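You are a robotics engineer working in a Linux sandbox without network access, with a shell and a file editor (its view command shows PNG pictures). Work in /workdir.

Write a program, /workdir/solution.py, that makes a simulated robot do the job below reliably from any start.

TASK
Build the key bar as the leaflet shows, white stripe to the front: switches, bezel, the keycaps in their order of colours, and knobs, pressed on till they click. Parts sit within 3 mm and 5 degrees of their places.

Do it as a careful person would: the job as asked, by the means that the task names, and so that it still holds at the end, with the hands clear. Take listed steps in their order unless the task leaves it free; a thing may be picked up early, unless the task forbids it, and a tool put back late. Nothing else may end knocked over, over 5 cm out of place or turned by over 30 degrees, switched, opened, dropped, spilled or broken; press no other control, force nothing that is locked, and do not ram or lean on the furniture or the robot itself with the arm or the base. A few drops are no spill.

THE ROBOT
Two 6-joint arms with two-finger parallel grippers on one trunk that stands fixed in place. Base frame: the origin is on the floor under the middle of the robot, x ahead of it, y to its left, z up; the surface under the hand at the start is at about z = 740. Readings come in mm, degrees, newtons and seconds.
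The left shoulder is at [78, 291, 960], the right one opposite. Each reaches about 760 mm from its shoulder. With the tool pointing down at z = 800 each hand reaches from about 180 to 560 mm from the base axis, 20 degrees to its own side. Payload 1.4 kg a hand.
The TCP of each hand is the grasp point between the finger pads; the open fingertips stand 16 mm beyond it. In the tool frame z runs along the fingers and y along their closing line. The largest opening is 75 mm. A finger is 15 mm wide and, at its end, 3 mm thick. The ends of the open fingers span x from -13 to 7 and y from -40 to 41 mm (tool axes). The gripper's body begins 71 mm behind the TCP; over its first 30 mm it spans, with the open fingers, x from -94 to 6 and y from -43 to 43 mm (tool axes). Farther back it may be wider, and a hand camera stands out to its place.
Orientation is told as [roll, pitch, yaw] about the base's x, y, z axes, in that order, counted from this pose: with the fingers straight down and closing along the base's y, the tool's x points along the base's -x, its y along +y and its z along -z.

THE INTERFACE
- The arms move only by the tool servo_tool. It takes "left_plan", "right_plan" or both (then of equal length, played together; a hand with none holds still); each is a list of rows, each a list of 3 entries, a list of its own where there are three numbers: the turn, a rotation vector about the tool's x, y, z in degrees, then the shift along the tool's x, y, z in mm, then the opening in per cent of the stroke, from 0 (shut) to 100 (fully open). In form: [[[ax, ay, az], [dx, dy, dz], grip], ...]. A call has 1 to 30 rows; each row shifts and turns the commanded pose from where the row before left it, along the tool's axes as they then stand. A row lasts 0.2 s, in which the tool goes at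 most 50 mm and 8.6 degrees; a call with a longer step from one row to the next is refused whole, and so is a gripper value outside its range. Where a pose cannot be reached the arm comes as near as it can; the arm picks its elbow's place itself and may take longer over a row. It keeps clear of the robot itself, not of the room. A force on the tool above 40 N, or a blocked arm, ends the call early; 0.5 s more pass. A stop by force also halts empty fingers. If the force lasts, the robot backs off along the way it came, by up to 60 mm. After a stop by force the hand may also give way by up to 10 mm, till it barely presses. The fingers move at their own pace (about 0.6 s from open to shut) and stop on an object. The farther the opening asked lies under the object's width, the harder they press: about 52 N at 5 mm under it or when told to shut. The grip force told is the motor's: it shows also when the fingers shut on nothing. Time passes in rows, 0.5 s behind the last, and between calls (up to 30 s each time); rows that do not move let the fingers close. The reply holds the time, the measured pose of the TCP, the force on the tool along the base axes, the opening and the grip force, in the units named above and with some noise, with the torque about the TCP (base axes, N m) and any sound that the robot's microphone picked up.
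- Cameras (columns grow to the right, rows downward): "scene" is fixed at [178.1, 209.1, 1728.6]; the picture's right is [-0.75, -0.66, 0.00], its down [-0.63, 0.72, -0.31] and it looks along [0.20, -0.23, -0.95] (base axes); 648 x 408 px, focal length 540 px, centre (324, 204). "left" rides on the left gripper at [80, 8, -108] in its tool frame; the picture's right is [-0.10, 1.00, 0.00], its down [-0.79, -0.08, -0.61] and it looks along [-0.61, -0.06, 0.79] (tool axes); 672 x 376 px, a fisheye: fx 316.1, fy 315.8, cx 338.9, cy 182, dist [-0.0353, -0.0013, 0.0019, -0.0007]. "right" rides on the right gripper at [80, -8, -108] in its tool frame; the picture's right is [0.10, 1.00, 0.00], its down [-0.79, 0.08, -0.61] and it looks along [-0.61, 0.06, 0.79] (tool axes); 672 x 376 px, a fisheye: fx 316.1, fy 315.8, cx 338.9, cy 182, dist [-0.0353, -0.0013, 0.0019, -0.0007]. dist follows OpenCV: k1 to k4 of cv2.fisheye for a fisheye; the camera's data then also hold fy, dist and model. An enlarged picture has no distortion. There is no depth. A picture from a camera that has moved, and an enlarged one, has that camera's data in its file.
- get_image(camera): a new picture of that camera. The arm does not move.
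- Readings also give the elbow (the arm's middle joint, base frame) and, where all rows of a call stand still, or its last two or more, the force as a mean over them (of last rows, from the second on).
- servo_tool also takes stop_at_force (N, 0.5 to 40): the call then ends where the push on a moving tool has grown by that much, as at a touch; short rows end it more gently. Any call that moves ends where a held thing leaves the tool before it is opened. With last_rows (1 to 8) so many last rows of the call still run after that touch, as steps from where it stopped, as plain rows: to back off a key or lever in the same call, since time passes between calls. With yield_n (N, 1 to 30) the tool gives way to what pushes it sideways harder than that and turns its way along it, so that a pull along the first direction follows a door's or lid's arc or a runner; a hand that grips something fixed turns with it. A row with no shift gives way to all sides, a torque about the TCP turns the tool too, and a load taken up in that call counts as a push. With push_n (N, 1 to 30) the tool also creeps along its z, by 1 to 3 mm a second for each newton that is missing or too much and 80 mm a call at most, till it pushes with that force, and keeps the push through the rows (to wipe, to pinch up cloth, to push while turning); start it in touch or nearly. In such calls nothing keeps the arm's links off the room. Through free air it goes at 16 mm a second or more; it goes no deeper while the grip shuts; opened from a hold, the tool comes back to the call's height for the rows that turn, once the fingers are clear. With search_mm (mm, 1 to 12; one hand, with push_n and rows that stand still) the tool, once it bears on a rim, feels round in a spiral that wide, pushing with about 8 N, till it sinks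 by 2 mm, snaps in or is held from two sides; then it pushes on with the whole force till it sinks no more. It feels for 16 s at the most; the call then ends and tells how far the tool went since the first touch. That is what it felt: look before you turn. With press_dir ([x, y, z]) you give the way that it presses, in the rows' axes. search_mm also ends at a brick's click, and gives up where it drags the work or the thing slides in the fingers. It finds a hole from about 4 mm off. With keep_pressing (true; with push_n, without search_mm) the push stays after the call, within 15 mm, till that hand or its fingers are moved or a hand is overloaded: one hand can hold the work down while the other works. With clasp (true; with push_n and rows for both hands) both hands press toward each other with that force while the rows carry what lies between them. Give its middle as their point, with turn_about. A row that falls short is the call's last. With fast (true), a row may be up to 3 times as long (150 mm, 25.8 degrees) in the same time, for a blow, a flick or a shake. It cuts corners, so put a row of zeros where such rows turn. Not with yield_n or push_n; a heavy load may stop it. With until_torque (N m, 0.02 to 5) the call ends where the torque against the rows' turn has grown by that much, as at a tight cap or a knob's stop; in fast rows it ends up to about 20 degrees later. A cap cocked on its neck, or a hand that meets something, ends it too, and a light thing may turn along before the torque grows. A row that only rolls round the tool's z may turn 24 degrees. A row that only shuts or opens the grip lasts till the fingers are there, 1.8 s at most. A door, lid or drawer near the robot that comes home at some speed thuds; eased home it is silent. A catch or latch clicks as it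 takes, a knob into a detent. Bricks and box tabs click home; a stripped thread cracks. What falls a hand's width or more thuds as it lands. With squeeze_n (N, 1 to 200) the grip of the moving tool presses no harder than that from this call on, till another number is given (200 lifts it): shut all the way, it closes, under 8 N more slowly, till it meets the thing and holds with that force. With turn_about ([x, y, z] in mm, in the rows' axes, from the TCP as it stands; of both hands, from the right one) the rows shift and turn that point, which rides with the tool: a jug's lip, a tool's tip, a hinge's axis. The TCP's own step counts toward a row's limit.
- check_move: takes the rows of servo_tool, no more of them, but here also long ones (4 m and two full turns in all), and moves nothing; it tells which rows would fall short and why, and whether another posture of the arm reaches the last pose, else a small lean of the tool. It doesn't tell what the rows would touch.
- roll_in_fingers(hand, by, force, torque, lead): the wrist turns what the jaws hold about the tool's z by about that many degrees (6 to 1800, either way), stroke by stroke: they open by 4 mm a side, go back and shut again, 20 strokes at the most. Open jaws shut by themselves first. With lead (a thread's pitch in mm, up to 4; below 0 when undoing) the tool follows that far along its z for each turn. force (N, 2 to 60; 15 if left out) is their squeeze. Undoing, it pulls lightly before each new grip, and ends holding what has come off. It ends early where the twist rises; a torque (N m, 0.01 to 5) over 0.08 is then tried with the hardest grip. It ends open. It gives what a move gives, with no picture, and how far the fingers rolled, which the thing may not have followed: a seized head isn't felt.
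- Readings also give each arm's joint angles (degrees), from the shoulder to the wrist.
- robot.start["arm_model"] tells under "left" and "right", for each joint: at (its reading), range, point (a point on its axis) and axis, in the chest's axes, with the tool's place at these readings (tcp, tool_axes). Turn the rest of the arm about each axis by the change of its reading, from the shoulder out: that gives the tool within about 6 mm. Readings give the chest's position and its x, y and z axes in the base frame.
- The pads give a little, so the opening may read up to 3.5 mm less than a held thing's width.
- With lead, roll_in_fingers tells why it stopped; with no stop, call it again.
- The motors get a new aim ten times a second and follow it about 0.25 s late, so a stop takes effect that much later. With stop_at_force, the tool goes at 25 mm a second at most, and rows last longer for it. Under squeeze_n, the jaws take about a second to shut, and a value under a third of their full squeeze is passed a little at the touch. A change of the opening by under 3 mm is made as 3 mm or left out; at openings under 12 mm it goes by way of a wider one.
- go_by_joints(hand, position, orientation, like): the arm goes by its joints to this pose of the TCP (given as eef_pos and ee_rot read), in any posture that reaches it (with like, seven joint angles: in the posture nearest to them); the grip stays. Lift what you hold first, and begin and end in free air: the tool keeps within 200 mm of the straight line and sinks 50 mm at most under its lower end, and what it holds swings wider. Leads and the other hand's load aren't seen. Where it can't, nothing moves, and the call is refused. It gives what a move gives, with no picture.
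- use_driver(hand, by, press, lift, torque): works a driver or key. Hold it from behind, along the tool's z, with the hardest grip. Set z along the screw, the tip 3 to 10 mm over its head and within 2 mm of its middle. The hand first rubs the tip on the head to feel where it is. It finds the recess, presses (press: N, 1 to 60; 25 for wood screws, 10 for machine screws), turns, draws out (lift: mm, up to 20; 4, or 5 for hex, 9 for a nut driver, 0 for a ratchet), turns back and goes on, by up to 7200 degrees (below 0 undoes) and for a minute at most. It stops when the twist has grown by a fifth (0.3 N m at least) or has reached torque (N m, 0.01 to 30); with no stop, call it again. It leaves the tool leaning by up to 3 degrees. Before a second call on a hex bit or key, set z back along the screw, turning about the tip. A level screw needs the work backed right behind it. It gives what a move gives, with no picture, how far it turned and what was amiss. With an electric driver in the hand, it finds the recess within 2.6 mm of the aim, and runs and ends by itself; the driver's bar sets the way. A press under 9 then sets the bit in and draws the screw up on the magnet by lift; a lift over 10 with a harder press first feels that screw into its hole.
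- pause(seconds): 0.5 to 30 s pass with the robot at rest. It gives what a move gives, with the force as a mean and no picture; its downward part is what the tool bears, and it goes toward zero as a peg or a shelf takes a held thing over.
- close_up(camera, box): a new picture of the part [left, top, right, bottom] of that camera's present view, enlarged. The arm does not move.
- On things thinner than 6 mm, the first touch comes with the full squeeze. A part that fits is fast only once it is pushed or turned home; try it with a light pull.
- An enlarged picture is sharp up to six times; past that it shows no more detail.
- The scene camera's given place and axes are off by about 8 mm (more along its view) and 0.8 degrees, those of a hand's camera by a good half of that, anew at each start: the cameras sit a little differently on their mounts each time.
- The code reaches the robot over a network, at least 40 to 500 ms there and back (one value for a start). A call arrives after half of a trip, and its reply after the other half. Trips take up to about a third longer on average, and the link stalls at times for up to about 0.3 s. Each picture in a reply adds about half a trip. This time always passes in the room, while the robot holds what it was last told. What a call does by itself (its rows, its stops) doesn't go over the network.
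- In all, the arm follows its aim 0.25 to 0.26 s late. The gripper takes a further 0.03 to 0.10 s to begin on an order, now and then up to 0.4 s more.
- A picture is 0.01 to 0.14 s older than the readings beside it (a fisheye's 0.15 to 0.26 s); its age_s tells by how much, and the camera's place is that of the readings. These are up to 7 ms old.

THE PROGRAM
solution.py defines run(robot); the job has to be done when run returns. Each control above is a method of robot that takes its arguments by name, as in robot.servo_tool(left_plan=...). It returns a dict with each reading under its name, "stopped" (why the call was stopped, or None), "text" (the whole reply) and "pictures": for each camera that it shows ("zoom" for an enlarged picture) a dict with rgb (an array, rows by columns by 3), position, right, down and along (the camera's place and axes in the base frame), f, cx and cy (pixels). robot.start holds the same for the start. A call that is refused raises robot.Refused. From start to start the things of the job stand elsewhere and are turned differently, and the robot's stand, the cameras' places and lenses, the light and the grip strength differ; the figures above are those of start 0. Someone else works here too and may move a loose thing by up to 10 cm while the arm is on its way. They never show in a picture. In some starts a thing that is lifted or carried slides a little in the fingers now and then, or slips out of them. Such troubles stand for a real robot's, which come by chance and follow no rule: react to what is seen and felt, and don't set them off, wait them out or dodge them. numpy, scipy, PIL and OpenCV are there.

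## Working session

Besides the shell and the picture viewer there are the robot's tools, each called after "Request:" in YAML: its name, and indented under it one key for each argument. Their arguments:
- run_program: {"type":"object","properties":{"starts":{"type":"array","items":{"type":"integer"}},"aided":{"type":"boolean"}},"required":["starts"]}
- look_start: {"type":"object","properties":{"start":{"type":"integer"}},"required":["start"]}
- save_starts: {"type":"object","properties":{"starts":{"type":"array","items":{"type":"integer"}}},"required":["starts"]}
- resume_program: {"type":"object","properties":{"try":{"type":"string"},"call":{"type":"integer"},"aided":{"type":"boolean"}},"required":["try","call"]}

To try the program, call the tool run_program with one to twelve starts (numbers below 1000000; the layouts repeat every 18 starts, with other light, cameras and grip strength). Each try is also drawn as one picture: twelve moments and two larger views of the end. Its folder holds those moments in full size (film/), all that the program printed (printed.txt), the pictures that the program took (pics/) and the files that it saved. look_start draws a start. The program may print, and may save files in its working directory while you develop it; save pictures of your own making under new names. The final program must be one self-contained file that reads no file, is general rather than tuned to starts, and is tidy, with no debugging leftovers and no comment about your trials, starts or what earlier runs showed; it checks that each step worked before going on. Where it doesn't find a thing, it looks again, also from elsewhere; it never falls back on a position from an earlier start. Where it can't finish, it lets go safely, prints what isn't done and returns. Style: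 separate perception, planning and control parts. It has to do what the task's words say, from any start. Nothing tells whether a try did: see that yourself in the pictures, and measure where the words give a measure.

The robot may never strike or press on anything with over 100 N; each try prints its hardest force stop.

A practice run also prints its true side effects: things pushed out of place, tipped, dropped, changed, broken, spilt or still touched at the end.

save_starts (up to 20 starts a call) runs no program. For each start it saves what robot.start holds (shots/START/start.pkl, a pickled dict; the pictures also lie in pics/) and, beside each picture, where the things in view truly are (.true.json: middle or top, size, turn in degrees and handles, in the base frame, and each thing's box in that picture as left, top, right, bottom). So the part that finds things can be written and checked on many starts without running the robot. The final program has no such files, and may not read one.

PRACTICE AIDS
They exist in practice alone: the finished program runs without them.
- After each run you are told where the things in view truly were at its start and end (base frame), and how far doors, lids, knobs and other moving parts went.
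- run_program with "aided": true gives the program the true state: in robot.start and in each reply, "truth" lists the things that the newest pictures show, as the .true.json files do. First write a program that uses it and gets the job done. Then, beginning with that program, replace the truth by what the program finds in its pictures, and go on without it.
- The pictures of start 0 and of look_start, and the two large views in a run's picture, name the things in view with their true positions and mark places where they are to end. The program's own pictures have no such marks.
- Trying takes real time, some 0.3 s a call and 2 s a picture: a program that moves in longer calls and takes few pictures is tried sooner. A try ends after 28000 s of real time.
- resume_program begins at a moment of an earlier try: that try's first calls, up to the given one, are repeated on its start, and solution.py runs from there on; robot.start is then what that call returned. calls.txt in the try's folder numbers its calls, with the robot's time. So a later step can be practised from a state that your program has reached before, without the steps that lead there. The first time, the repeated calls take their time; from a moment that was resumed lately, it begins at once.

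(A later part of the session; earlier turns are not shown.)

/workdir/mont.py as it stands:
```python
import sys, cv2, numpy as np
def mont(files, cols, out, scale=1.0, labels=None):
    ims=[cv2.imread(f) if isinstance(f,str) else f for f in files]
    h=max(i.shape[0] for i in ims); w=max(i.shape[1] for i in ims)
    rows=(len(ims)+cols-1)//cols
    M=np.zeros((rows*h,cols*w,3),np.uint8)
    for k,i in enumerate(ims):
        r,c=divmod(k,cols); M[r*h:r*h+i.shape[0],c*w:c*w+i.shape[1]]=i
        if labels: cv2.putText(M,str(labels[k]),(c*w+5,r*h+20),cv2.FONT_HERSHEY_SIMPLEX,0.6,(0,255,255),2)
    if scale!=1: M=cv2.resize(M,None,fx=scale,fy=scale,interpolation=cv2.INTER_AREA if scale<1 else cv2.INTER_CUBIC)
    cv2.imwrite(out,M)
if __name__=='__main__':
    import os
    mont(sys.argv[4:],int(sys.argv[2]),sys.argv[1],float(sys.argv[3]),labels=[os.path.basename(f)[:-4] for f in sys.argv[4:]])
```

Request:
run_program:
  starts: [4]

```text
start 4: the program ran to its end; ended at 70 s after 73 calls; force stops 0; side effects: none; picture: runs/004_start4/film.png
truly, at the start (base frame, mm): key bar case middle [445.0, 63.0, 758.0], turned -59.0 degrees; wooden bezel middle [573.0, 211.0, 756.0], turned -99.0 degrees; key switch middle [344.0, 305.0, 755.0], turned -69.0 degrees; key switch middle [357.0, 272.0, 755.0], turned -69.0 degrees; key switch middle [370.0, 238.0, 755.0], turned -69.0 degrees; key switch middle [379.0, 319.0, 755.0], turned -69.0 degrees; key switch middle [392.0, 285.0, 755.0], turned -69.0 degrees; key switch middle [405.0, 252.0, 755.0], turned -69.0 degrees; red keycap middle [481.0, -174.0, 746.0], turned -81.0 degrees; orange keycap middle [422.0, -205.0, 746.0], turned -107.0 degrees; yellow keycap middle [470.0, -93.0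, 746.0], turned -63.0 degrees; green keycap middle [407.0, -155.0, 746.0], turned -125.0 degrees; blue keycap middle [298.0, 55.0, 746.0], turned -164.0 degrees; white keycap middle [360.0, -117.0, 746.0], turned -79.0 degrees; black volume knob middle [571.0, -72.0, 748.0], turned -85.0 degrees; black volume knob middle [559.0, -125.0, 748.0], turned -98.0 degrees
truly, at the end (base frame, mm): key bar case middle [445.0, 63.0, 758.0], turned -59.0 degrees; wooden bezel middle [573.0, 211.0, 756.0], turned -99.0 degrees; key switch middle [344.0, 305.0, 755.0], turned -69.0 degrees; key switch middle [357.0, 272.0, 755.0], turned -69.0 degrees; key switch middle [370.0, 238.0, 755.0], turned -69.0 degrees; key switch middle [379.0, 319.0, 755.0], turned -69.0 degrees; key switch middle [392.0, 285.0, 755.0], turned -69.0 degrees; key switch middle [405.0, 252.0, 755.0], turned -69.0 degrees; red keycap middle [481.0, -174.0, 746.0], turned -81.0 degrees; orange keycap middle [422.0, -205.0, 746.0], turned -107.0 degrees; yellow keycap middle [470.0, -93.0, 746.0], turned -63.0 degrees; green keycap middle [407.0, -155.0, 746.0], turned -125.0 degrees; blue keycap middle [298.0, 55.0, 746.0], turned -164.0 degrees; white keycap middle [360.0, -117.0, 746.0], turned -79.0 degrees; black volume knob middle [571.0, -72.0, 748.0], turned -85.0 degrees; black volume knob middle [559.0, -125.0, 748.0], turned -98.0 degrees
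ne 0.64
1 [0. 0. 1.] [0 0 0] -> 59.2 [420.9, 165.5, 858.6] [-0.5, 1.0, -0.5] [18.2, 39.2, 0.0, 79.9, 61.7, 89.3, 17.7] [4.4, -1.8, 1.3] None 0.47
1 [0. 0. 1.] [0 0 0] -> 60.2 [420.5, 165.4, 858.4] [-0.4, 1.1, -1.5] [18.3, 39.2, 0.0, 79.9, 61.8, 89.3, 16.8] [2.4, -0.4, 0.3] None 0.45
1 [0. 0. 1.] [0 0 0] -> 61.2 [420.7, 165.7, 858.5] [-0.5, 0.9, -2.3] [18.3, 39.2, 0.0, 79.9, 61.7, 89.3, 16.0] [1.8, -0.1, 0.1] None 0.47
1 [0. 0. 1.] [0 0 0] -> 62.1 [420.4, 166.1, 858.2] [-0.3, 1.0, -3.4] [18.4, 39.3, 0.0, 79.9, 61.7, 89.4, 15.1] [-0.9, -0.3, -0.7] None 0.45
1 [ 0.  0. -1.] [0 0 0] -> 63.1 [421.3, 165.9, 857.9] [-0.4, 0.7, -3.1] [18.4, 39.2, 0.0, 80.0, 61.4, 89.4, 15.3] [-0.5, 0.9, 0.5] None 0.44
1 [ 0.  0. -1.] [0 0 0] -> 64.1 [421.4, 164.7, 857.5] [-0.5, 0.7, -2.3] [18.4, 39.2, 0.0, 80.1, 61.3, 89.4, 16.1] [2.2, -0.8, 0.7] None 0.67
1 [ 0.  0. -1.] [0 0 0] -> 65.1 [421.3, 164.2, 857.4] [-0.5, 0.7, -1.5] [18.4, 39.2, 0.0, 80.1, 61.3, 89.4, 16.9] [0.5, 0.3, 0.7] None 0.59
1 [ 0.  0. -1.] [0 0 0] -> 66.1 [420.9, 164.3, 857.5] [-0.4, 0.8, -0.5] [18.3, 39.1, 0.0, 80.2, 61.3, 89.4, 17.9] [2.3, -1.2, -0.9] None 0.59
5.30 times; it has an f, cx and cy of its own {'position': array([341.7, 174.1, 965.8]), 'right': array([ 0.1047,  0.9945, -0.0091]), 'down': array([ 0.7945, -0.0781,  0.6022]), 'along': array([ 0.5981, -0.0702, -0.7984]), 'f': 1676.8, 'cx': 329.5, 'cy': 707.1, 'age_s': 0.186, 'rgb': (672, 672, 3)}
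1.82 times; it has an f, cx and cy of its own {'position': array([341.7, 174.1, 965.8]), 'right': array([ 0.1047,  0.9945, -0.0091]), 'down': array([ 0.7945, -0.0781,  0.6022]), 'along': array([ 0.5981, -0.0702, -0.7983]), 'f': 574.3, 'cx': 332.9, 'cy': 317.9, 'age_s': 0.192, 'rgb': (672, 672, 3)}
1.15 times; it has an f, cx and cy of its own {'position': array([341.6, 174.1, 965.8]), 'right': array([ 0.1047,  0.9945, -0.0091]), 'down': array([ 0.7945, -0.0781,  0.6022]), 'along': array([ 0.5981, -0.0702, -0.7983]), 'f': 363.6, 'cx': -108.0, 'cy': 779.7, 'age_s': 0.168, 'rgb': (672, 672, 3)}
1 [0 0 0] [0 0 0] -> 69.1 [420.6, 163.8, 857.6] [-0.4, 0.8, -0.3] [18.4, 39.1, 0.0, 80.2, 61.3, 89.4, 18.1] [0.9, -0.3, -1.0] None 0.75
{'position': array([341.5, 173.7, 965.9]), 'right': array([ 0.1021,  0.9947, -0.0089]), 'down': array([ 0.7949, -0.0761,  0.602 ]), 'along': array([ 0.5981, -0.0685, -0.7985]), 'f': 316.1, 'cx': 338.9, 'cy': 182.0, 'fy': 315.8, 'dist': array([-0.0353, -0.0013,  0.0019, -0.0007]), 'model': 'fisheye', 'age_s': 0.175, 'rgb': (376, 672, 3)}
```

```bash
cd /workdir; head -66 runs/004_start4/printed.txt | sed 's/\[0 0 0\]//; s/None//; s/ 0\.0,//' | cut -c1-150; ls runs/004_start4/pics; cd runs/004_start4/pics; python3 /workdir/mont.py /workdir/view/a.png 3 1 0[67]*.png
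```

```text
/workdir/runs/004_start4 2
[341.6, 244.9, 961.6] [-0.4, -0.4, 0.0]
1  [0 0 0] -> 0.9 [341.6, 244.9, 961.6] [-0.4, -0.4, 0.0] [9.4, 12.4, 95.0, 72.2, 89.6, 9.4] [0.3, -0.3, 0.0]  0.41
1  [0 0 0] -> 1.9 [341.6, 244.9, 961.6] [-0.4, -0.4, 0.0] [9.4, 12.4, 95.0, 72.2, 89.6, 9.4] [0.2, -0.5, -0.1]  0.45
1  [0 0 0] -> 2.9 [341.6, 244.9, 961.6] [-0.4, -0.4, 0.0] [9.4, 12.4, 95.0, 72.2, 89.6, 9.4] [-0.1, -0.8, 0.8]  0.43
1  [1. 0. 0.] -> 3.9 [341.6, 245.2, 961.7] [-0.5, -0.5, 0.0] [9.4, 12.3, 95.0, 72.2, 89.6, 9.4] [2.5, -0.8, 1.0]  0.48
1  [1. 0. 0.] -> 4.8 [341.3, 244.7, 961.4] [-0.4, -0.4, -0.1] [9.5, 12.3, 95.0, 72.2, 89.6, 9.4] [2.1, 0.0, 1.2]  0.46
1  [1. 0. 0.] -> 5.8 [340.2, 245.2, 960.3] [-0.4, -0.1, 0.0] [9.4, 12.3, 95.3, 72.2, 89.6, 9.4] [1.0, -0.4, 1.3]  0.44
1  [1. 0. 0.] -> 6.8 [339.1, 244.7, 959.8] [-0.4, 0.1, -0.1] [9.5, 12.3, 95.6, 72.2, 89.6, 9.4] [3.1, -0.8, 1.6]  0.66
1  [1. 0. 0.] -> 7.8 [338.3, 245.0, 960.0] [-0.4, -0.1] [9.5, 12.1, 0.0, 95.7, 72.2, 89.6, 9.4] [2.2, -1.1, 0.6]  0.55
1  [1. 0. 0.] -> 8.7 [336.5, 245.3, 959.4] [-0.3, 0.3, -0.1] [9.5, 11.9, 96.1, 72.2, 89.6, 9.4] [1.3, 0.1, -0.1]  0.56
1  [-1.  0.  0.] -> 9.7 [336.7, 245.4, 959.3] [-0.3, 0.3, -0.1] [9.5, 11.9, 96.1, 72.2, 89.6, 9.4] [1.0, -0.4, -0.7]  0.57
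1  [-1.  0.  0.] -> 10.7 [336.7, 245.4, 959.3] [-0.3, 0.3, -0.1] [9.5, 11.9, 96.1, 72.2, 89.6, 9.4] [1.5, -0.5, 1.0]  0.58
1  [-1.  0.  0.] -> 11.7 [336.8, 245.3, 959.3] [-0.3, 0.3, -0.1] [9.5, 11.9, 96.1, 72.2, 89.6, 9.4] [0.1, 0.2, 0.5]  0.57
1  [-1.  0.  0.] -> 12.7 [336.8, 245.7, 959.5] [-0.3, 0.3, 0.0] [9.4, 12.0, 96.1, 72.2, 89.6, 9.4] [-1.8, 0.2, -0.7]  0.63
1  [-1.  0.  0.] -> 13.7 [337.4, 245.7, 960.1] [-0.4, 0.1, 0.0] [9.4, 12.0, 95.9, 72.2, 89.6, 9.4] [-1.7, 0.0, -0.8]  0.5
1  [-1.  0.  0.] -> 14.7 [338.7, 246.0, 960.9] [-0.4, -0.1, 0.1] [9.3, 12.0, 95.6, 72.2, 89.6, 9.4] [-3.2, -0.9, -0.3]  0.59
1  [0. 1. 0.] -> 15.7 [339.7, 246.2, 961.3] [-0.4, -0.2, 0.1] [9.2, 12.0, 95.5, 72.2, 89.6, 9.4] [-0.6, -0.5, -0.3]  0.57
1  [0. 1. 0.] -> 16.6 [339.7, 246.2, 961.3] [-0.4, -0.3, 0.1] [9.2, 12.0, 95.5, 72.2, 89.6, 9.4] [-0.6, 0.0, 0.8]  0.55
1  [0. 1. 0.] -> 17.6 [339.8, 246.6, 961.3] [-0.4, -0.3, 0.1] [9.2, 12.0, 95.5, 72.2, 89.6, 9.3] [-0.7, -0.2, -1.2]  0.54
1  [0. 1. 0.] -> 18.6 [339.5, 247.7, 961.3] [-0.4, -0.2, 0.1] [9.0, 12.0, 95.5, 72.2, 89.6, 9.1] [-0.7, -0.5, 0.1]  0.69
1  [0. 1. 0.] -> 19.6 [340.0, 248.7, 961.4] [-0.4, -0.3, 0.2] [8.8, 12.0, 95.5, 72.2, 89.6, 9.0] [-0.9, -0.5, 0.3]  0.59
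1  [0. 1. 0.] -> 20.6 [340.1, 249.0, 961.5] [-0.4, -0.3, 0.1] [8.8, 12.0, 95.5, 72.2, 89.6, 8.9] [-0.2, -0.2, -0.1]  0.52
1  [ 0. -1.  0.] -> 21.5 [340.0, 248.6, 961.5] [-0.4, -0.3, 0.1] [8.8, 12.0, 95.5, 72.2, 89.6, 9.0] [-1.1, 0.9, -1.0]  0.51
1  [ 0. -1.  0.] -> 22.6 [340.0, 248.4, 961.5] [-0.4, -0.3, 0.1] [8.9, 12.0, 95.5, 72.2, 89.6, 8.9] [-1.4, 0.4, -0.4]  0.53
1  [ 0. -1.  0.] -> 23.5 [339.8, 247.2, 961.4] [-0.4, -0.3, -0.1] [9.1, 12.0, 95.5, 72.2, 89.6, 9.0] [-0.9, 1.0, 0.2]  0.5
1  [ 0. -1.  0.] -> 24.5 [339.9, 248.0, 961.5] [-0.4, -0.3, 0.0] [9.0, 12.0, 95.5, 72.2, 89.6, 9.0] [-0.5, -0.7, 1.3]  0.67
1  [ 0. -1.  0.] -> 25.5 [340.0, 247.1, 961.5] [-0.4, -0.3, -0.1] [9.1, 12.0, 95.5, 72.2, 89.6, 9.0] [-1.0, -0.3, -0.2]  0.53
1  [ 0. -1.  0.] -> 26.5 [340.0, 246.7, 961.6] [-0.4, -0.3, -0.1] [9.2, 12.0, 95.4, 72.2, 89.6, 9.1] [-0.7, 1.3, -0.2]  0.57
1  [0. 0. 1.] -> 27.5 [339.8, 246.2, 961.6] [-0.4, -0.3, -0.1] [9.2, 12.0, 95.5, 72.1, 89.6, 9.1] [-0.9, -0.2, 0.2]  0.55
1  [0. 0. 1.] -> 28.5 [339.8, 246.2, 961.5] [-0.4, -0.3, -0.1] [9.2, 12.0, 95.4, 72.1, 89.6, 9.1] [-0.7, 0.9, -0.3]  0.56
1  [0. 0. 1.] -> 29.5 [340.1, 246.0, 961.4] [-0.4, -0.4, -0.1] [9.3, 12.0, 95.5, 72.1, 89.6, 9.2] [0.4, 0.8, -0.1]  0.55
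1  [0. 0. 1.] -> 30.5 [340.8, 246.3, 960.9] [-0.5, -0.5, -0.1] [9.3, 12.0, 95.5, 71.9, 89.6, 9.2] [0.8, -0.2, 0.6]  0.71
1  [0. 0. 1.] -> 31.5 [340.7, 246.4, 960.5] [-0.5, -0.5, -0.1] [9.2, 12.0, 95.6, 71.8, 89.6, 9.1] [0.4, 0.6, 0.7]  0.52
1  [0. 0. 1.] -> 32.5 [340.3, 246.3, 959.2] [-0.5, -0.5, -0.1] [9.2, 12.0, 95.9, 71.5, 89.6, 9.1] [0.2, -0.7, 0.6]  0.51
1  [ 0.  0. -1.] -> 33.5 [340.1, 246.1, 959.3] [-0.4, -0.4, -0.1] [9.3, 12.0, 95.9, 71.6, 89.6, 9.2] [1.9, 0.4, -0.2]  0.47
1  [ 0.  0. -1.] -> 34.4 [340.1, 246.4, 959.3] [-0.4, -0.4, -0.1] [9.2, 12.0, 95.9, 71.6, 89.6, 9.1] [0.0, 0.7, -0.4]  0.53
1  [ 0.  0. -1.] -> 35.4 [340.1, 246.2, 959.3] [-0.4, -0.4, -0.1] [9.3, 12.1, 95.9, 71.6, 89.6, 9.2] [-1.0, 1.0, -0.5]  0.46
1  [ 0.  0. -1.] -> 36.4 [340.3, 246.2, 959.6] [-0.4, -0.4, -0.1] [9.3, 12.1, 95.8, 71.6, 89.6, 9.1] [-1.0, 1.0, -0.2]  0.66
1  [ 0.  0. -1.] -> 37.4 [340.4, 246.2, 959.6] [-0.5, -0.5, -0.1] [9.3, 12.1, 95.8, 71.6, 89.6, 9.2] [-1.8, -0.7, -0.9]  0.59
1  [ 0.  0. -1.] -> 38.4 [341.1, 245.8, 960.1] [-0.5, -0.5, -0.1] [9.3, 12.1, 95.6, 71.7, 89.6, 9.2] [-1.4, 0.1, -1.3]  0.57
4  [-80 -80 100] -> 40.0 [418.1, 166.6, 864.6] [-0.5, 0.2, -0.2] [18.2, 37.3, 81.4, 61.3, 89.5, 18.0] [-3.6, 1.2, 0.5]  0.92
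1  [0 0 0] -> 41.0 [418.1, 166.5, 864.6] [-0.5, 0.2, -0.2] [18.2, 37.3, 81.4, 61.3, 89.5, 18.0] [-1.8, 0.0, -0.7]  0.57
1  [0 0 0] -> 42.0 [418.2, 166.4, 864.7] [-0.5, 0.2, -0.2] [18.2, 37.3, 81.4, 61.3, 89.5, 18.0] [-2.0, 1.0, 0.6]  0.68
1 [1. 0. 0.]  -> 43.0 [419.3, 165.6, 864.8] [-0.9, -0.1, -0.1] [18.1, 37.3, 81.4, 61.0, 89.1, 18.0] [-0.5, -0.9, -0.4]  0.49
1 [1. 0. 0.]  -> 43.9 [421.3, 164.1, 864.7] [-1.9, -0.4, 0.0] [17.9, 37.2, 81.4, 60.4, 88.3, 17.9] [2.8, -1.1, 0.0]  0.5
1 [1. 0. 0.]  -> 45.0 [421.0, 163.4, 862.9] [-2.5, -0.2, 0.2] [17.7, 37.3, 81.9, 59.8, 87.7, 17.9] [-0.2, -1.1, 0.7]  0.52
1 [1. 0. 0.]  -> 46.1 [421.5, 163.6, 862.1] [-3.7, -0.2, -0.1] [17.3, 37.2, 82.2, 59.3, 86.5, 17.2] [3.1, -0.9, 0.1]  0.54
1 [-1.  0.  0.]  -> 47.1 [421.2, 163.9, 861.8] [-3.5, -0.2, -0.1] [17.3, 37.3, 82.2, 59.4, 86.7, 17.2] [1.2, 0.3, -1.1]  0.79
1 [-1.  0.  0.]  -> 48.2 [420.7, 163.7, 861.6] [-3.0, -0.1, -0.4] [17.5, 37.3, 82.1, 59.6, 87.2, 17.2] [-4.0, 1.4, -0.1]  0.63
1 [-1.  0.  0.]  -> 49.2 [421.7, 164.4, 861.8] [-2.3, -0.5, -0.4] [17.7, 37.3, 81.9, 59.6, 87.9, 17.3] [-3.7, 2.3, -0.5]  0.53
1 [-1.  0.  0.]  -> 50.2 [423.0, 163.9, 864.5] [-1.1, -0.9, -0.1] [18.2, 37.4, 81.2, 60.2, 89.3, 18.1] [-3.9, 1.7, 0.1]  0.5
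1 [0. 1. 0.]  -> 51.3 [423.2, 163.6, 865.5] [-1.0, -0.1] [18.1, 38.3, 0.0, 79.6, 61.8, 89.1, 18.1] [-2.4, 0.8, -1.2]  0.56
1 [0. 1. 0.]  -> 52.3 [422.5, 163.8, 864.3] [-0.7, 1.0, -0.1] [18.2, 39.2, 78.5, 63.0, 89.1, 18.1] [-2.5, -0.3, -0.6]  0.68
1 [0. 1. 0.]  -> 53.3 [422.7, 164.3, 865.0] [-0.5, 1.5, 0.0] [18.1, 39.7, 77.5, 64.0, 89.0, 18.1] [-2.4, 0.6, -0.5]  0.54
1 [0. 1. 0.]  -> 54.2 [423.6, 164.6, 864.4] [-0.3, 2.8, 0.1] [17.9, 41.3, 75.3, 66.0, 88.9, 18.0] [-3.5, 0.2, 0.1]  0.51
1 [ 0. -1.  0.]  -> 55.2 [424.0, 164.0, 864.6] [-0.3, 2.5, 0.0] [18.0, 41.2, 75.4, 65.7, 89.0, 18.1] [0.0, -0.8, 1.4]  0.5
1 [ 0. -1.  0.]  -> 56.2 [420.6, 164.5, 858.4] [0.0, 2.9, -0.1] [18.2, 41.1, 77.1, 64.5, 89.1, 18.1] [4.0, -0.6, 0.6]  0.47
1 [ 0. -1.  0.]  -> 57.2 [420.6, 164.9, 858.6] [-0.4, 2.0, 0.0] [18.1, 40.1, 78.5, 63.2, 89.0, 18.1] [1.9, 0.0, 0.1]  0.49
1 [ 0. -1.  0.]  -> 58.2 [420.9, 164.5, 858.3] [-0.5, 1.0, -0.1] [18.2, 39.2, 79.9, 61.7, 89.2, 18.1] [2.5, -1.9, -0.2]  0.64
1 [0. 0. 1.]  -> 59.2 [420.9, 165.5, 858.6] [-0.5, 1.0, -0.5] [18.2, 39.2, 79.9, 61.7, 89.3, 17.7] [4.4, -1.8, 1.3]  0.47
1 [0. 0. 1.]  -> 60.2 [420.5, 165.4, 858.4] [-0.4, 1.1, -1.5] [18.3, 39.2, 79.9, 61.8, 89.3, 16.8] [2.4, -0.4, 0.3]  0.45
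1 [0. 0. 1.]  -> 61.2 [420.7, 165.7, 858.5] [-0.5, 0.9, -2.3] [18.3, 39.2, 79.9, 61.7, 89.3, 16.0] [1.8, -0.1, 0.1]  0.47
1 [0. 0. 1.]  -> 62.1 [420.4, 166.1, 858.2] [-0.3, 1.0, -3.4] [18.4, 39.3, 79.9, 61.7, 89.4, 15.1] [-0.9, -0.3, -0.7]  0.45
1 [ 0.  0. -1.]  -> 63.1 [421.3, 165.9, 857.9] [-0.4, 0.7, -3.1] [18.4, 39.2, 80.0, 61.4, 89.4, 15.3] [-0.5, 0.9, 0.5]  0.44
1 [ 0.  0. -1.]  -> 64.1 [421.4, 164.7, 857.5] [-0.5, 0.7, -2.3] [18.4, 39.2, 80.1, 61.3, 89.4, 16.1] [2.2, -0.8, 0.7]  0.67
000_left.json
000_left.png
000_right.json
000_right.png
000_scene.json
000_scene.png
078_left.json
078_left.png
079_zoom.json
079_zoom.png
080_zoom.json
080_zoom.png
081_zoom.json
081_zoom.png
084_left.json
084_left.png
085_zoom.json
085_zoom.png
```

View /workdir/view/a.png

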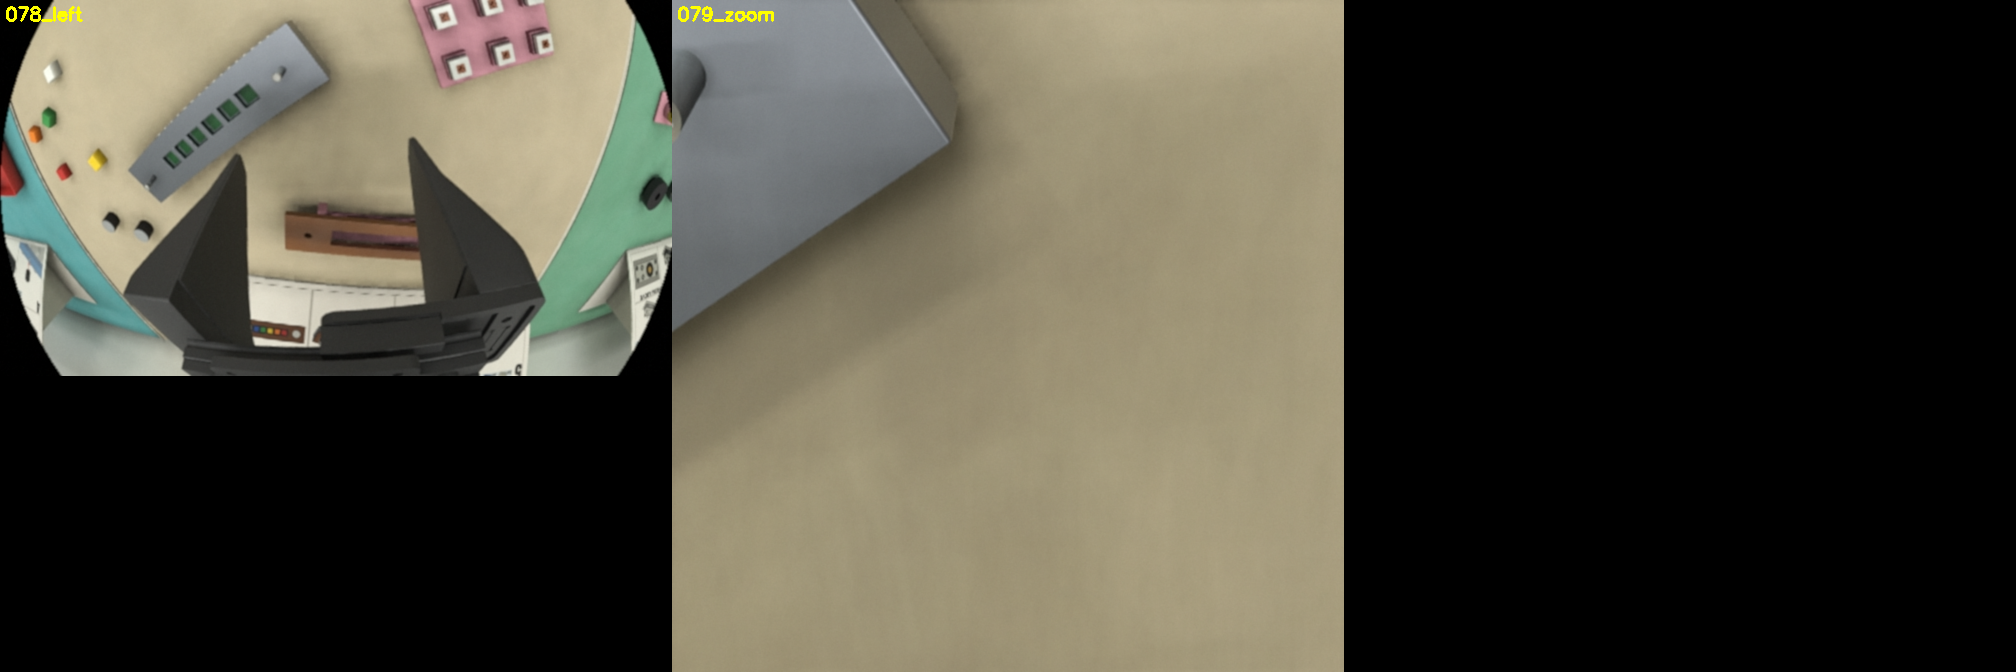

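```bash
cd /workdir/runs/004_start4/pics; python3 /workdir/mont.py /workdir/view/a.png 3 1 080_zoom.png 084_left.png 085_zoom.png
```

```text
(no output)
```

View /workdir/view/a.png

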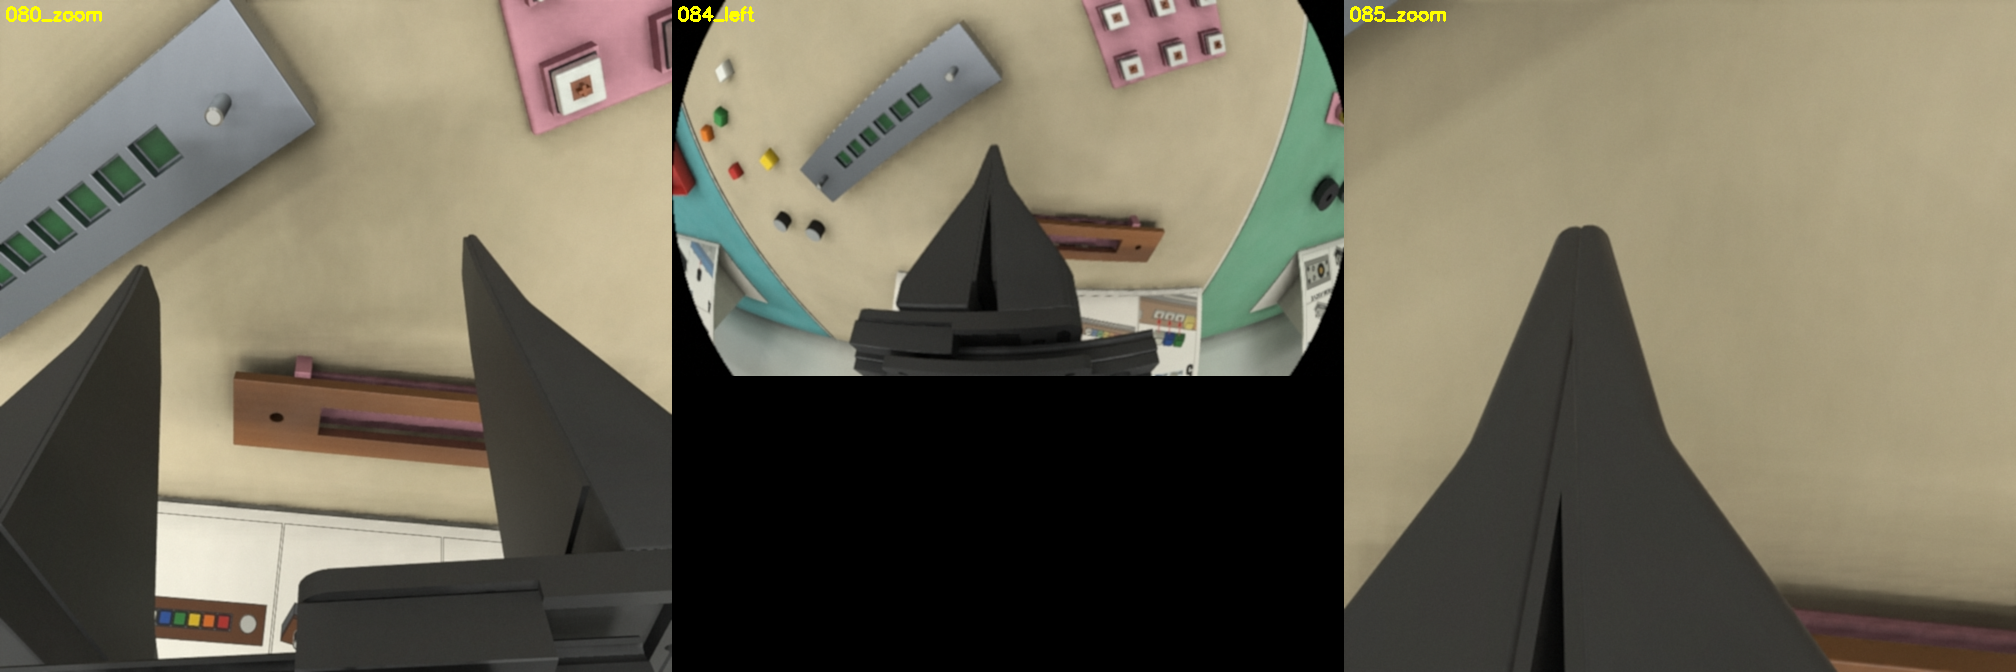

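```bash
cd /workdir
cat > kin.py <<'E'
import numpy as np
from scipy.spatial.transform import Rotation as Rot
DOWN=np.diag([-1.,1.,-1.])
def rotvec(v): return Rot.from_rotvec(np.asarray(v,float),degrees=True).as_matrix()
def pose(R,p):
    T=np.eye(4); T[:3,:3]=R; T[:3,3]=p; return T
def read_pose(r,h):
    return pose(Rot.from_euler('xyz',r[h+'_ee_rot'],degrees=True).as_matrix()@DOWN, r[h+'_eef_pos'])
class Kin:
    def __init__(s,start,h):
        m=start['arm_model'][h]; use=[0,1,3,4,5,6]
        s.at=np.array(m['at'])[use]; s.rng=np.array(m['range'])[use]
        s.pt=np.array(m['point'])[use]+np.array([0,0,960.]); ax=np.array(m['axis'])[use]; s.ax=ax/np.linalg.norm(ax,axis=1)[:,None]
        s.T0=pose(Rot.from_matrix(np.array(m['tool_axes']).T).as_matrix(),np.array(m['tcp'])+[0,0,960.])
    def fk(s,q,jac=False):
        T=np.eye(4); P=[];A=[]
        for i in range(6):
            P.append(T[:3,:3]@s.pt[i]+T[:3,3]); A.append(T[:3,:3]@s.ax[i])
            R=rotvec(s.ax[i]*(q[i]-s.at[i])); T=T@pose(R,s.pt[i]-R@s.pt[i])
        T=T@s.T0
        if not jac: return T
        P=np.array(P);A=np.array(A)
        return T,np.vstack([np.cross(A,T[:3,3]-P).T*np.pi/180,A.T])
E
python3 - <<'E'
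import pickle,re,numpy as np
from kin import *
np.set_printoptions(precision=2,suppress=True,linewidth=150)
for s in (4,0,9,16):
  st=pickle.load(open(f'shots/{s}/start.pkl','rb'))
  for h in ('left','right'):
    k=Kin(st,h)
    print(s,h,k.fk([0,0,90,0,90,0])[:3].ravel(), k.fk([20,60,40,60,90,70])[:3,3])
st=pickle.load(open('shots/4/start.pkl','rb'))
k=Kin(st,'left')
print(k.fk([18.2, 39.2, 79.9, 61.7, 89.3, 17.7])[:3,3],[420.9, 165.5, 858.6])
print(read_pose(st,'left')[:3,:3]-k.T0[:3,:3])
# zero config geometry
for h in ('left','right'):
  k=Kin(st,h)
  q=[0,0,90,0,90,0]
  T=np.eye(4)
  for i in range(6):
    print(h,i,T[:3,:3]@k.pt[i]+T[:3,3],T[:3,:3]@k.ax[i])
    R=rotvec(k.ax[i]*(q[i]-k.at[i])); T=T@pose(R,k.pt[i]-R@k.pt[i])
for s in range(6):
  st=pickle.load(open(f'shots/{s}/start.pkl','rb'))
  for h in ('left','right'):
    p=st['pictures'][h]; C=pose(np.array([p['right'],p['down'],p['along']]).T,p['position'])
    X=np.linalg.inv(read_pose(st,h))@C
    print(s,h,X[:3,3],Rot.from_matrix(X[:3,:3]).as_rotvec(degrees=True),p['f'],p['cx'],p['cy'],p['dist'])
E
```

```text
4 left [  -0.     -0.      1.    565.3    -0.      1.      0.    299.95   -1.     -0.     -0.   1240.03] [579.99  66.65 877.63]
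4 right [  -0.     -0.      1.    565.28    0.      1.      0.   -300.     -1.      0.     -0.   1239.91] [579.96 -66.77 877.61]
0 left [  -0.      0.      1.    565.3    -0.      1.     -0.    300.02   -1.     -0.     -0.   1240.  ] [579.92  66.71 877.66]
0 right [   0.     -0.      1.    565.35    0.      1.      0.   -299.95   -1.      0.      0.   1240.  ] [579.96 -66.67 877.65]
9 left [   0.     -0.      1.    565.32    0.      1.      0.    300.04   -1.      0.      0.   1239.97] [579.94  66.77 877.55]
9 right [   0.      0.      1.    565.27    0.      1.     -0.   -300.05   -1.      0.      0.   1240.09] [580.   -66.76 877.63]
16 left [   0.      0.      1.    565.33   -0.      1.     -0.    300.05   -1.     -0.      0.   1239.96] [579.95  66.83 877.59]
16 right [  -0.     -0.      1.    565.31   -0.      1.      0.   -299.93   -1.     -0.     -0.   1239.95] [579.89 -66.62 877.53]
[420.78 165.09 858.37] [420.9, 165.5, 858.6]
[[-0. -0. -0.]
 [-0.  0.  0.]
 [ 0.  0. -0.]]
left 0 [ 60.  300.  919.1] [ 0.  0. -1.]
left 1 [ 79.97 299.97 960.  ] [0. 1. 0.]
left 2 [  79.97  300.01 1224.03] [ 0.  1. -0.]
left 3 [ 325.01  299.98 1284.04] [0. 1. 0.]
left 4 [ 399.04  300.04 1323.55] [-0.  0.  1.]
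left 5 [ 434.31  299.96 1284.08] [-1. -0.  0.]
right 0 [  60.  -300.   919.1] [0. 0. 1.]
right 1 [  80.04 -299.97  960.  ] [0. 1. 0.]
right 2 [  80.02 -300.02 1223.95] [0. 1. 0.]
right 3 [ 325.01 -299.96 1283.93] [0. 1. 0.]
right 4 [ 398.99 -300.03 1323.46] [-0.  0. -1.]
right 5 [ 434.22 -300.06 1283.93] [ 1.  0. -0.]
0 left [  79.31    6.61 -107.23] [-28.43 -31.34  91.76] 316.1 338.9 182.0 [-0.04 -0.    0.   -0.  ]
0 right [  79.34   -8.   -108.16] [-30.5  -27.74  81.09] 316.1 338.9 182.0 [-0.04 -0.    0.   -0.  ]
1 left [  79.18    8.49 -107.41] [-28.53 -31.23  91.75] 316.1 338.9 182.0 [-0.04 -0.    0.   -0.  ]
1 right [  79.97   -7.3  -108.27] [-30.56 -27.6   81.08] 316.1 338.9 182.0 [-0.04 -0.    0.   -0.  ]
2 left [  80.77    8.56 -107.07] [-28.46 -31.33  91.8 ] 316.1 338.9 182.0 [-0.04 -0.    0.   -0.  ]
2 right [  80.36   -8.02 -108.06] [-30.6 -27.7  81.1] 316.1 338.9 182.0 [-0.04 -0.    0.   -0.  ]
3 left [  80.5     8.79 -107.17] [-28.53 -31.4   91.8 ] 316.1 338.9 182.0 [-0.04 -0.    0.   -0.  ]
3 right [  80.25   -7.35 -108.15] [-30.61 -27.78  81.12] 316.1 338.9 182.0 [-0.04 -0.    0.   -0.  ]
4 left [  80.45    8.55 -107.23] [-28.39 -31.43  91.77] 316.1 338.9 182.0 [-0.04 -0.    0.   -0.  ]
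4 right [  80.1    -7.77 -108.47] [-30.55 -27.69  81.12] 316.1 338.9 182.0 [-0.04 -0.    0.   -0.  ]
5 left [  79.12    8.23 -107.7 ] [-28.49 -31.24  91.74] 316.1 338.9 182.0 [-0.04 -0.    0.   -0.  ]
5 right [  79.62   -7.54 -108.15] [-30.63 -27.62  81.06] 316.1 338.9 182.0 [-0.04 -0.    0.   -0.  ]
```

```bash
cd /workdir
cat > dev.py <<'E'
import numpy as np, pickle, cv2, time
from kin import *
np.set_printoptions(precision=2,suppress=True,linewidth=170)
inv=np.linalg.inv
def rv(R): return Rot.from_matrix(R).as_rotvec(degrees=True)
def tool(p,yaw=0,tilt=0,roll=0):
    return pose(rotvec([0,0,yaw])@DOWN@rotvec([0,-tilt,0])@rotvec([roll,0,0]),p)
class Cam:
    def __init__(s,p):
        s.p=p; s.rgb=p.get('rgb'); s.T=pose(Rot.from_matrix(np.array([p['right'],p['down'],p['along']]).T).as_matrix(),p['position'])
        s.f=np.array([p['f'],p.get('fy',p['f'])]); s.c=np.array([p['cx'],p['cy']]); s.k=p.get('dist')
    def pix(s,X):
        X=np.asarray(X,float)
        if s.k is None: return X[...,:2]/X[...,2:]*s.f+s.c
        r=np.maximum(np.hypot(X[...,0],X[...,1]),1e-9); t=np.arctan2(r,X[...,2]); k=s.k
        td=t*(1+k[0]*t**2+k[1]*t**4+k[2]*t**6+k[3]*t**8)
        return X[...,:2]*(td/r)[...,None]*s.f+s.c
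    def proj(s,P): return s.pix((np.asarray(P,float)-s.T[:3,3])@s.T[:3,:3])
class Arm:
    def __init__(s,robot,h,log):
        s.robot=robot; s.h=h; s.r=robot.start; s.cmd=read_pose(s.r,h); s.grip=100; s.log=log
        s.fish=Cam(log[0][1]['pictures'][h]); s.mount=inv(read_pose(log[0][1],h))@s.fish.T
    @property
    def T(s): return read_pose(s.r,s.h)
    @property
    def q(s): return np.array(s.r[s.h+'_joint angles'])[[0,1,3,4,5,6]]
    def go(s,T,grip=None,step=35,ang=7,hold=0,**k):
        if grip is not None: s.grip=grip
        A=s.cmd; w=rv(A[:3,:3].T@T[:3,:3]); d=T[:3,3]-A[:3,3]
        n=int(max(1,np.ceil(np.linalg.norm(d)/step),np.ceil(np.linalg.norm(w)/ang)))
        rows=[]
        for i in range(n):
            R=A[:3,:3]@rotvec(w*i/n)
            rows.append([list(w/n),list(R.T@d/n),s.grip])
        rows+=[[[0,0,0],[0,0,0],s.grip]]*hold
        for i in range(0,len(rows),30):
            s.r=s.robot.servo_tool(**{s.h+'_plan':rows[i:i+30]},**k)
        s.cmd=T.copy()
        extra=[l for l in s.r['text'].split('\n') if not l.startswith(('left_','right_','chest','time_s','left joints allow','right joints allow'))]
        if s.r['stopped']: s.cmd=s.T
        E=inv(T)@s.T
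        print(s.h,'go',T[:3,3],'err',s.T[:3,3]-T[:3,3],rv(E[:3,:3]),'F',s.r[s.h+'_force'],'w',s.r[s.h+'_gripper_width'],s.r['stopped'] or '',extra or '')
        s.log.append(('go',s.r,s.h,T))
        return s.r
    def shot(s,name,at=None,half=None,box=None):
        if at is not None:
            u=s.fish.pix((inv(s.T@s.mount)@np.r_[at,1])[:3]); box=[u[0]-half,u[1]-half,u[0]+half,u[1]+half]
        if box is None: p=s.robot.get_image(camera=s.h)['pictures'][s.h]
        else: p=s.robot.close_up(camera=s.h,box=[int(round(b)) for b in box])['pictures']['zoom']
        cv2.imwrite(name+'.png',p['rgb'][...,::-1])
        pickle.dump(dict(p=p,T=s.T,q=s.q,cmd=s.cmd,h=s.h,w=s.r[s.h+'_gripper_width'],F=s.r[s.h+'_force'],tq=s.r[s.h+'_ft_torque']),open(name+'.pkl','wb'))
        return Cam(p)
def truth(r,name): return [t for t in r['truth'] if name in t['name']]
E
cat > solution.py <<'E'
import sys; sys.path.insert(0,'/workdir')
from dev import *
def run(robot):
    log=[('start',robot.start)]
    L=Arm(robot,'left',log); R=Arm(robot,'right',log)
    S=robot.start
    case=truth(S,'case')[0]; c=np.array(case['centre'])
    # case views
    for i,(d,yaw) in enumerate([((0,0,90),0),((0,0,50),30),((-10,30,50),-60),((-30,0,60),70)]):
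        L.go(tool(c+d,yaw),hold=2)
        L.shot(f'case{i}_f'); L.shot(f'case{i}_w',box=[170,10,500,340]); L.shot(f'case{i}_z',at=c,half=70)
    sw=np.array(truth(S,'switch')[2]['centre'])
    for i,(d,yaw) in enumerate([((0,0,50),20),((0,0,40),-25)]):
        L.go(tool(sw+d,yaw),hold=2)
        L.shot(f'sw{i}_f'); L.shot(f'sw{i}_z',at=sw,half=55)
    bz=np.array(truth(S,'bezel')[0]['centre'])
    L.go(tool(bz+(-50,0,90),0,10),hold=2)
    L.shot(f'bz_f'); L.shot(f'bz_w',box=[170,10,500,340])
    L.go(tool((330,250,900)))
    for n in ('yellow','white','knob'):
        p=np.array(truth(S,n)[0]['centre'])
        R.go(tool(p+(0,0,120),0,25 if n=='knob' else 0))
        R.go(tool(p+(0,0,40),0,25 if n=='knob' else 0),hold=2)
        R.shot(n+'_f'); R.shot(n+'_z',at=p,half=55)
    R.go(tool((350,-150,950)))
    # finger views
    R.go(tool((350,-110,930),80,25),hold=2)
    for i,yaw in enumerate((0,-45,-90)):
        p=np.array((380,40,870.))
        L.go(tool(p,yaw),grip=40,hold=3)
        R.shot(f'fing{i}_f'); R.shot(f'fing{i}_z',at=p+(0,0,15),half=60)
        pickle.dump(L.T,open(f'fing{i}_L.pkl','wb'))
    for g in (100,60,30,15,0):
        L.go(L.cmd,grip=g,hold=2); L.shot(f'ownL{g}',box=[220,80,440,300])
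E
```

```text
(no output)
```

Request:
run_program:
  starts: [4]
  aided: true

```text
start 4: the program ran to its end; ended at 72 s after 59 calls; force stops 0; side effects: none; picture: runs/005_start4/film.png
truly, at the start (base frame, mm): key bar case middle [445.0, 63.0, 758.0], turned -59.0 degrees; wooden bezel middle [573.0, 211.0, 756.0], turned -99.0 degrees; key switch middle [344.0, 305.0, 755.0], turned -69.0 degrees; key switch middle [357.0, 272.0, 755.0], turned -69.0 degrees; key switch middle [370.0, 238.0, 755.0], turned -69.0 degrees; key switch middle [379.0, 319.0, 755.0], turned -69.0 degrees; key switch middle [392.0, 285.0, 755.0], turned -69.0 degrees; key switch middle [405.0, 252.0, 755.0], turned -69.0 degrees; red keycap middle [481.0, -174.0, 746.0], turned -81.0 degrees; orange keycap middle [422.0, -205.0, 746.0], turned -107.0 degrees; yellow keycap middle [470.0, -93.0, 746.0], turned -63.0 degrees; green keycap middle [407.0, -155.0, 746.0], turned -125.0 degrees; blue keycap middle [298.0, 55.0, 746.0], turned -164.0 degrees; white keycap middle [360.0, -117.0, 746.0], turned -79.0 degrees; black volume knob middle [571.0, -72.0, 748.0], turned -85.0 degrees; black volume knob middle [559.0, -125.0, 748.0], turned -98.0 degrees
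truly, at the end (base frame, mm): key bar case middle [445.0, 63.0, 758.0], turned -59.0 degrees; wooden bezel middle [573.0, 211.0, 756.0], turned -99.0 degrees; key switch middle [344.0, 305.0, 755.0], turned -69.0 degrees; key switch middle [357.0, 272.0, 755.0], turned -69.0 degrees; key switch middle [370.0, 238.0, 755.0], turned -69.0 degrees; key switch middle [379.0, 319.0, 755.0], turned -69.0 degrees; key switch middle [392.0, 285.0, 755.0], turned -69.0 degrees; key switch middle [405.0, 252.0, 755.0], turned -69.0 degrees; red keycap middle [481.0, -174.0, 746.0], turned -81.0 degrees; orange keycap middle [422.0, -205.0, 746.0], turned -107.0 degrees; yellow keycap middle [470.0, -93.0, 746.0], turned -63.0 degrees; green keycap middle [407.0, -155.0, 746.0], turned -125.0 degrees; blue keycap middle [298.0, 55.0, 746.0], turned -164.0 degrees; white keycap middle [360.0, -117.0, 746.0], turned -79.0 degrees; black volume knob middle [571.0, -72.0, 748.0], turned -85.0 degrees; black volume knob middle [559.0, -125.0, 748.0], turned -98.0 degrees
left go [445.  63. 848.] err [ 0.5 -2.   4. ] [ 1.1  -0.8   0.31] F [-2.3, 1.5, 0.2] w 75.0  
left go [445.  63. 808.] err [-5.3 -0.9 -5.2] [-0.91  0.99  0.71] F [0.6, -0.1, 0.3] w 75.0  
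left go [435.  93. 808.] err [-2.7  1.4 -5. ] [ 0.71  1.   -0.71] F [1.4, -0.4, -0.2] w 75.0  
left go [415.  63. 818.] err [-2.   1.4 -4.9] [-1.2   0.09  0.5 ] F [1.6, -0.1, 0.5] w 75.0  
left go [370. 238. 805.] err [-3.5 -1.4 -2.7] [-0.5  0.8  0. ] F [2.0, -1.3, -0.6] w 75.0  
left go [370. 238. 795.] err [1.2 0.4 4.6] [-0.1 -0.3 -0.6] F [0.8, -0.1, 0.8] w 75.0  
left go [523. 211. 846.] err [ 0.2 -2.7  4.7] [ 0.78 -0.49  0.99] F [-2.2, 0.8, -1.2] w 75.0  
left go [330. 250. 900.] err [ 4.7 -3.  -0.9] [-0.4 -0.6 -0. ] F [0.9, -1.1, -0.1] w 75.0  
right go [470. -93. 866.] err [ 2.9 -1.   5.9] [-0.2 -0.6 -0.2] F [-6.0, -2.5, -1.8] w 75.0  
right go [470. -93. 786.] err [ 2.6 -0.6  8.3] [-0.2 -0.6 -0.2] F [0.7, 0.1, -0.1] w 75.0  
right go [ 360. -117.  866.] err [ 3.1 -1.7 -4.8] [ 0.4  0.7 -0.2] F [2.1, 1.4, -0.7] w 75.0  
right go [ 360. -117.  786.] err [1.3 0.7 6.2] [-0.2 -0.2 -0.2] F [0.0, 0.2, 0.5] w 75.0  
right go [571. -72. 868.] err [-0.7  5.   5. ] [-0.97 -0.5   0.27] F [-6.2, -1.7, -0.3] w 75.0  
right go [571. -72. 788.] err [ 2.5  5.2 10.9] [-0.87 -0.5   0.27] F [0.2, -0.6, 2.3] w 75.0  
right go [ 350. -150.  950.] err [ 5.5  0.7 -4.6] [ 0.4 -0.7 -0.3] F [3.0, 1.9, 0.8] w 75.0  
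right go [ 350. -110.  930.] err [ 0.6 -2.7 -2.6] [-0.15  1.29  1.01] F [3.1, 0.8, 0.9] w 75.0  
left go [380.  40. 870.] err [ 0.  -0.2  3.9] [ 0.5 -0.7  0.3] F [-1.6, 1.2, -0.2] w 30.0  
left go [380.  40. 870.] err [ 0.5 -0.6  2.9] [-0.1 -0.6 -0.8] F [-0.9, 0.5, 0.4] w 30.0  
left go [380.  40. 870.] err [-0.4  1.6 -2.2] [  0.4    0.43 -23.4 ] F [0.7, -1.7, 0.2] w 30.0  ['left hand out of reach, approached as far as the arm can: row 4 (row 4: the arm would meet the other arm; short by 0.0 mm and 4.0 degrees)']
left go [380.  40. 870.] err [-1.3  1.1 -2.2] [  0.42   0.53 -23.3 ] F [0.8, -0.3, 0.0] w 74.7  
left go [380.  40. 870.] err [-1.4  1.  -2.2] [  0.42   0.53 -23.3 ] F [-0.3, 0.5, -0.5] w 44.7  
left go [380.  40. 870.] err [-1.4  1.  -2.1] [  0.42   0.53 -23.3 ] F [0.7, 1.1, -0.6] w 22.5  
left go [380.  40. 870.] err [-1.4  0.9 -2.1] [  0.42   0.53 -23.3 ] F [0.4, -0.1, 0.4] w 11.7  
left go [380.  40. 870.] err [-1.4  0.8 -2. ] [  0.42   0.53 -23.3 ] F [0.4, -0.4, 0.5] w 0.0
```

```bash
cd /workdir/runs/005_start4; python3 /workdir/mont.py /workdir/view/a.png 3 0.85 case1_w.png case2_z.png case3_w.png sw0_z.png yellow_z.png knob_z.png; python3 /workdir/mont.py /workdir/view/b.png 3 0.85 fing0_z.png fing1_z.png fing2_z.png ownL60.png ownL30.png white_z.png
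```

```text
(no output)
```

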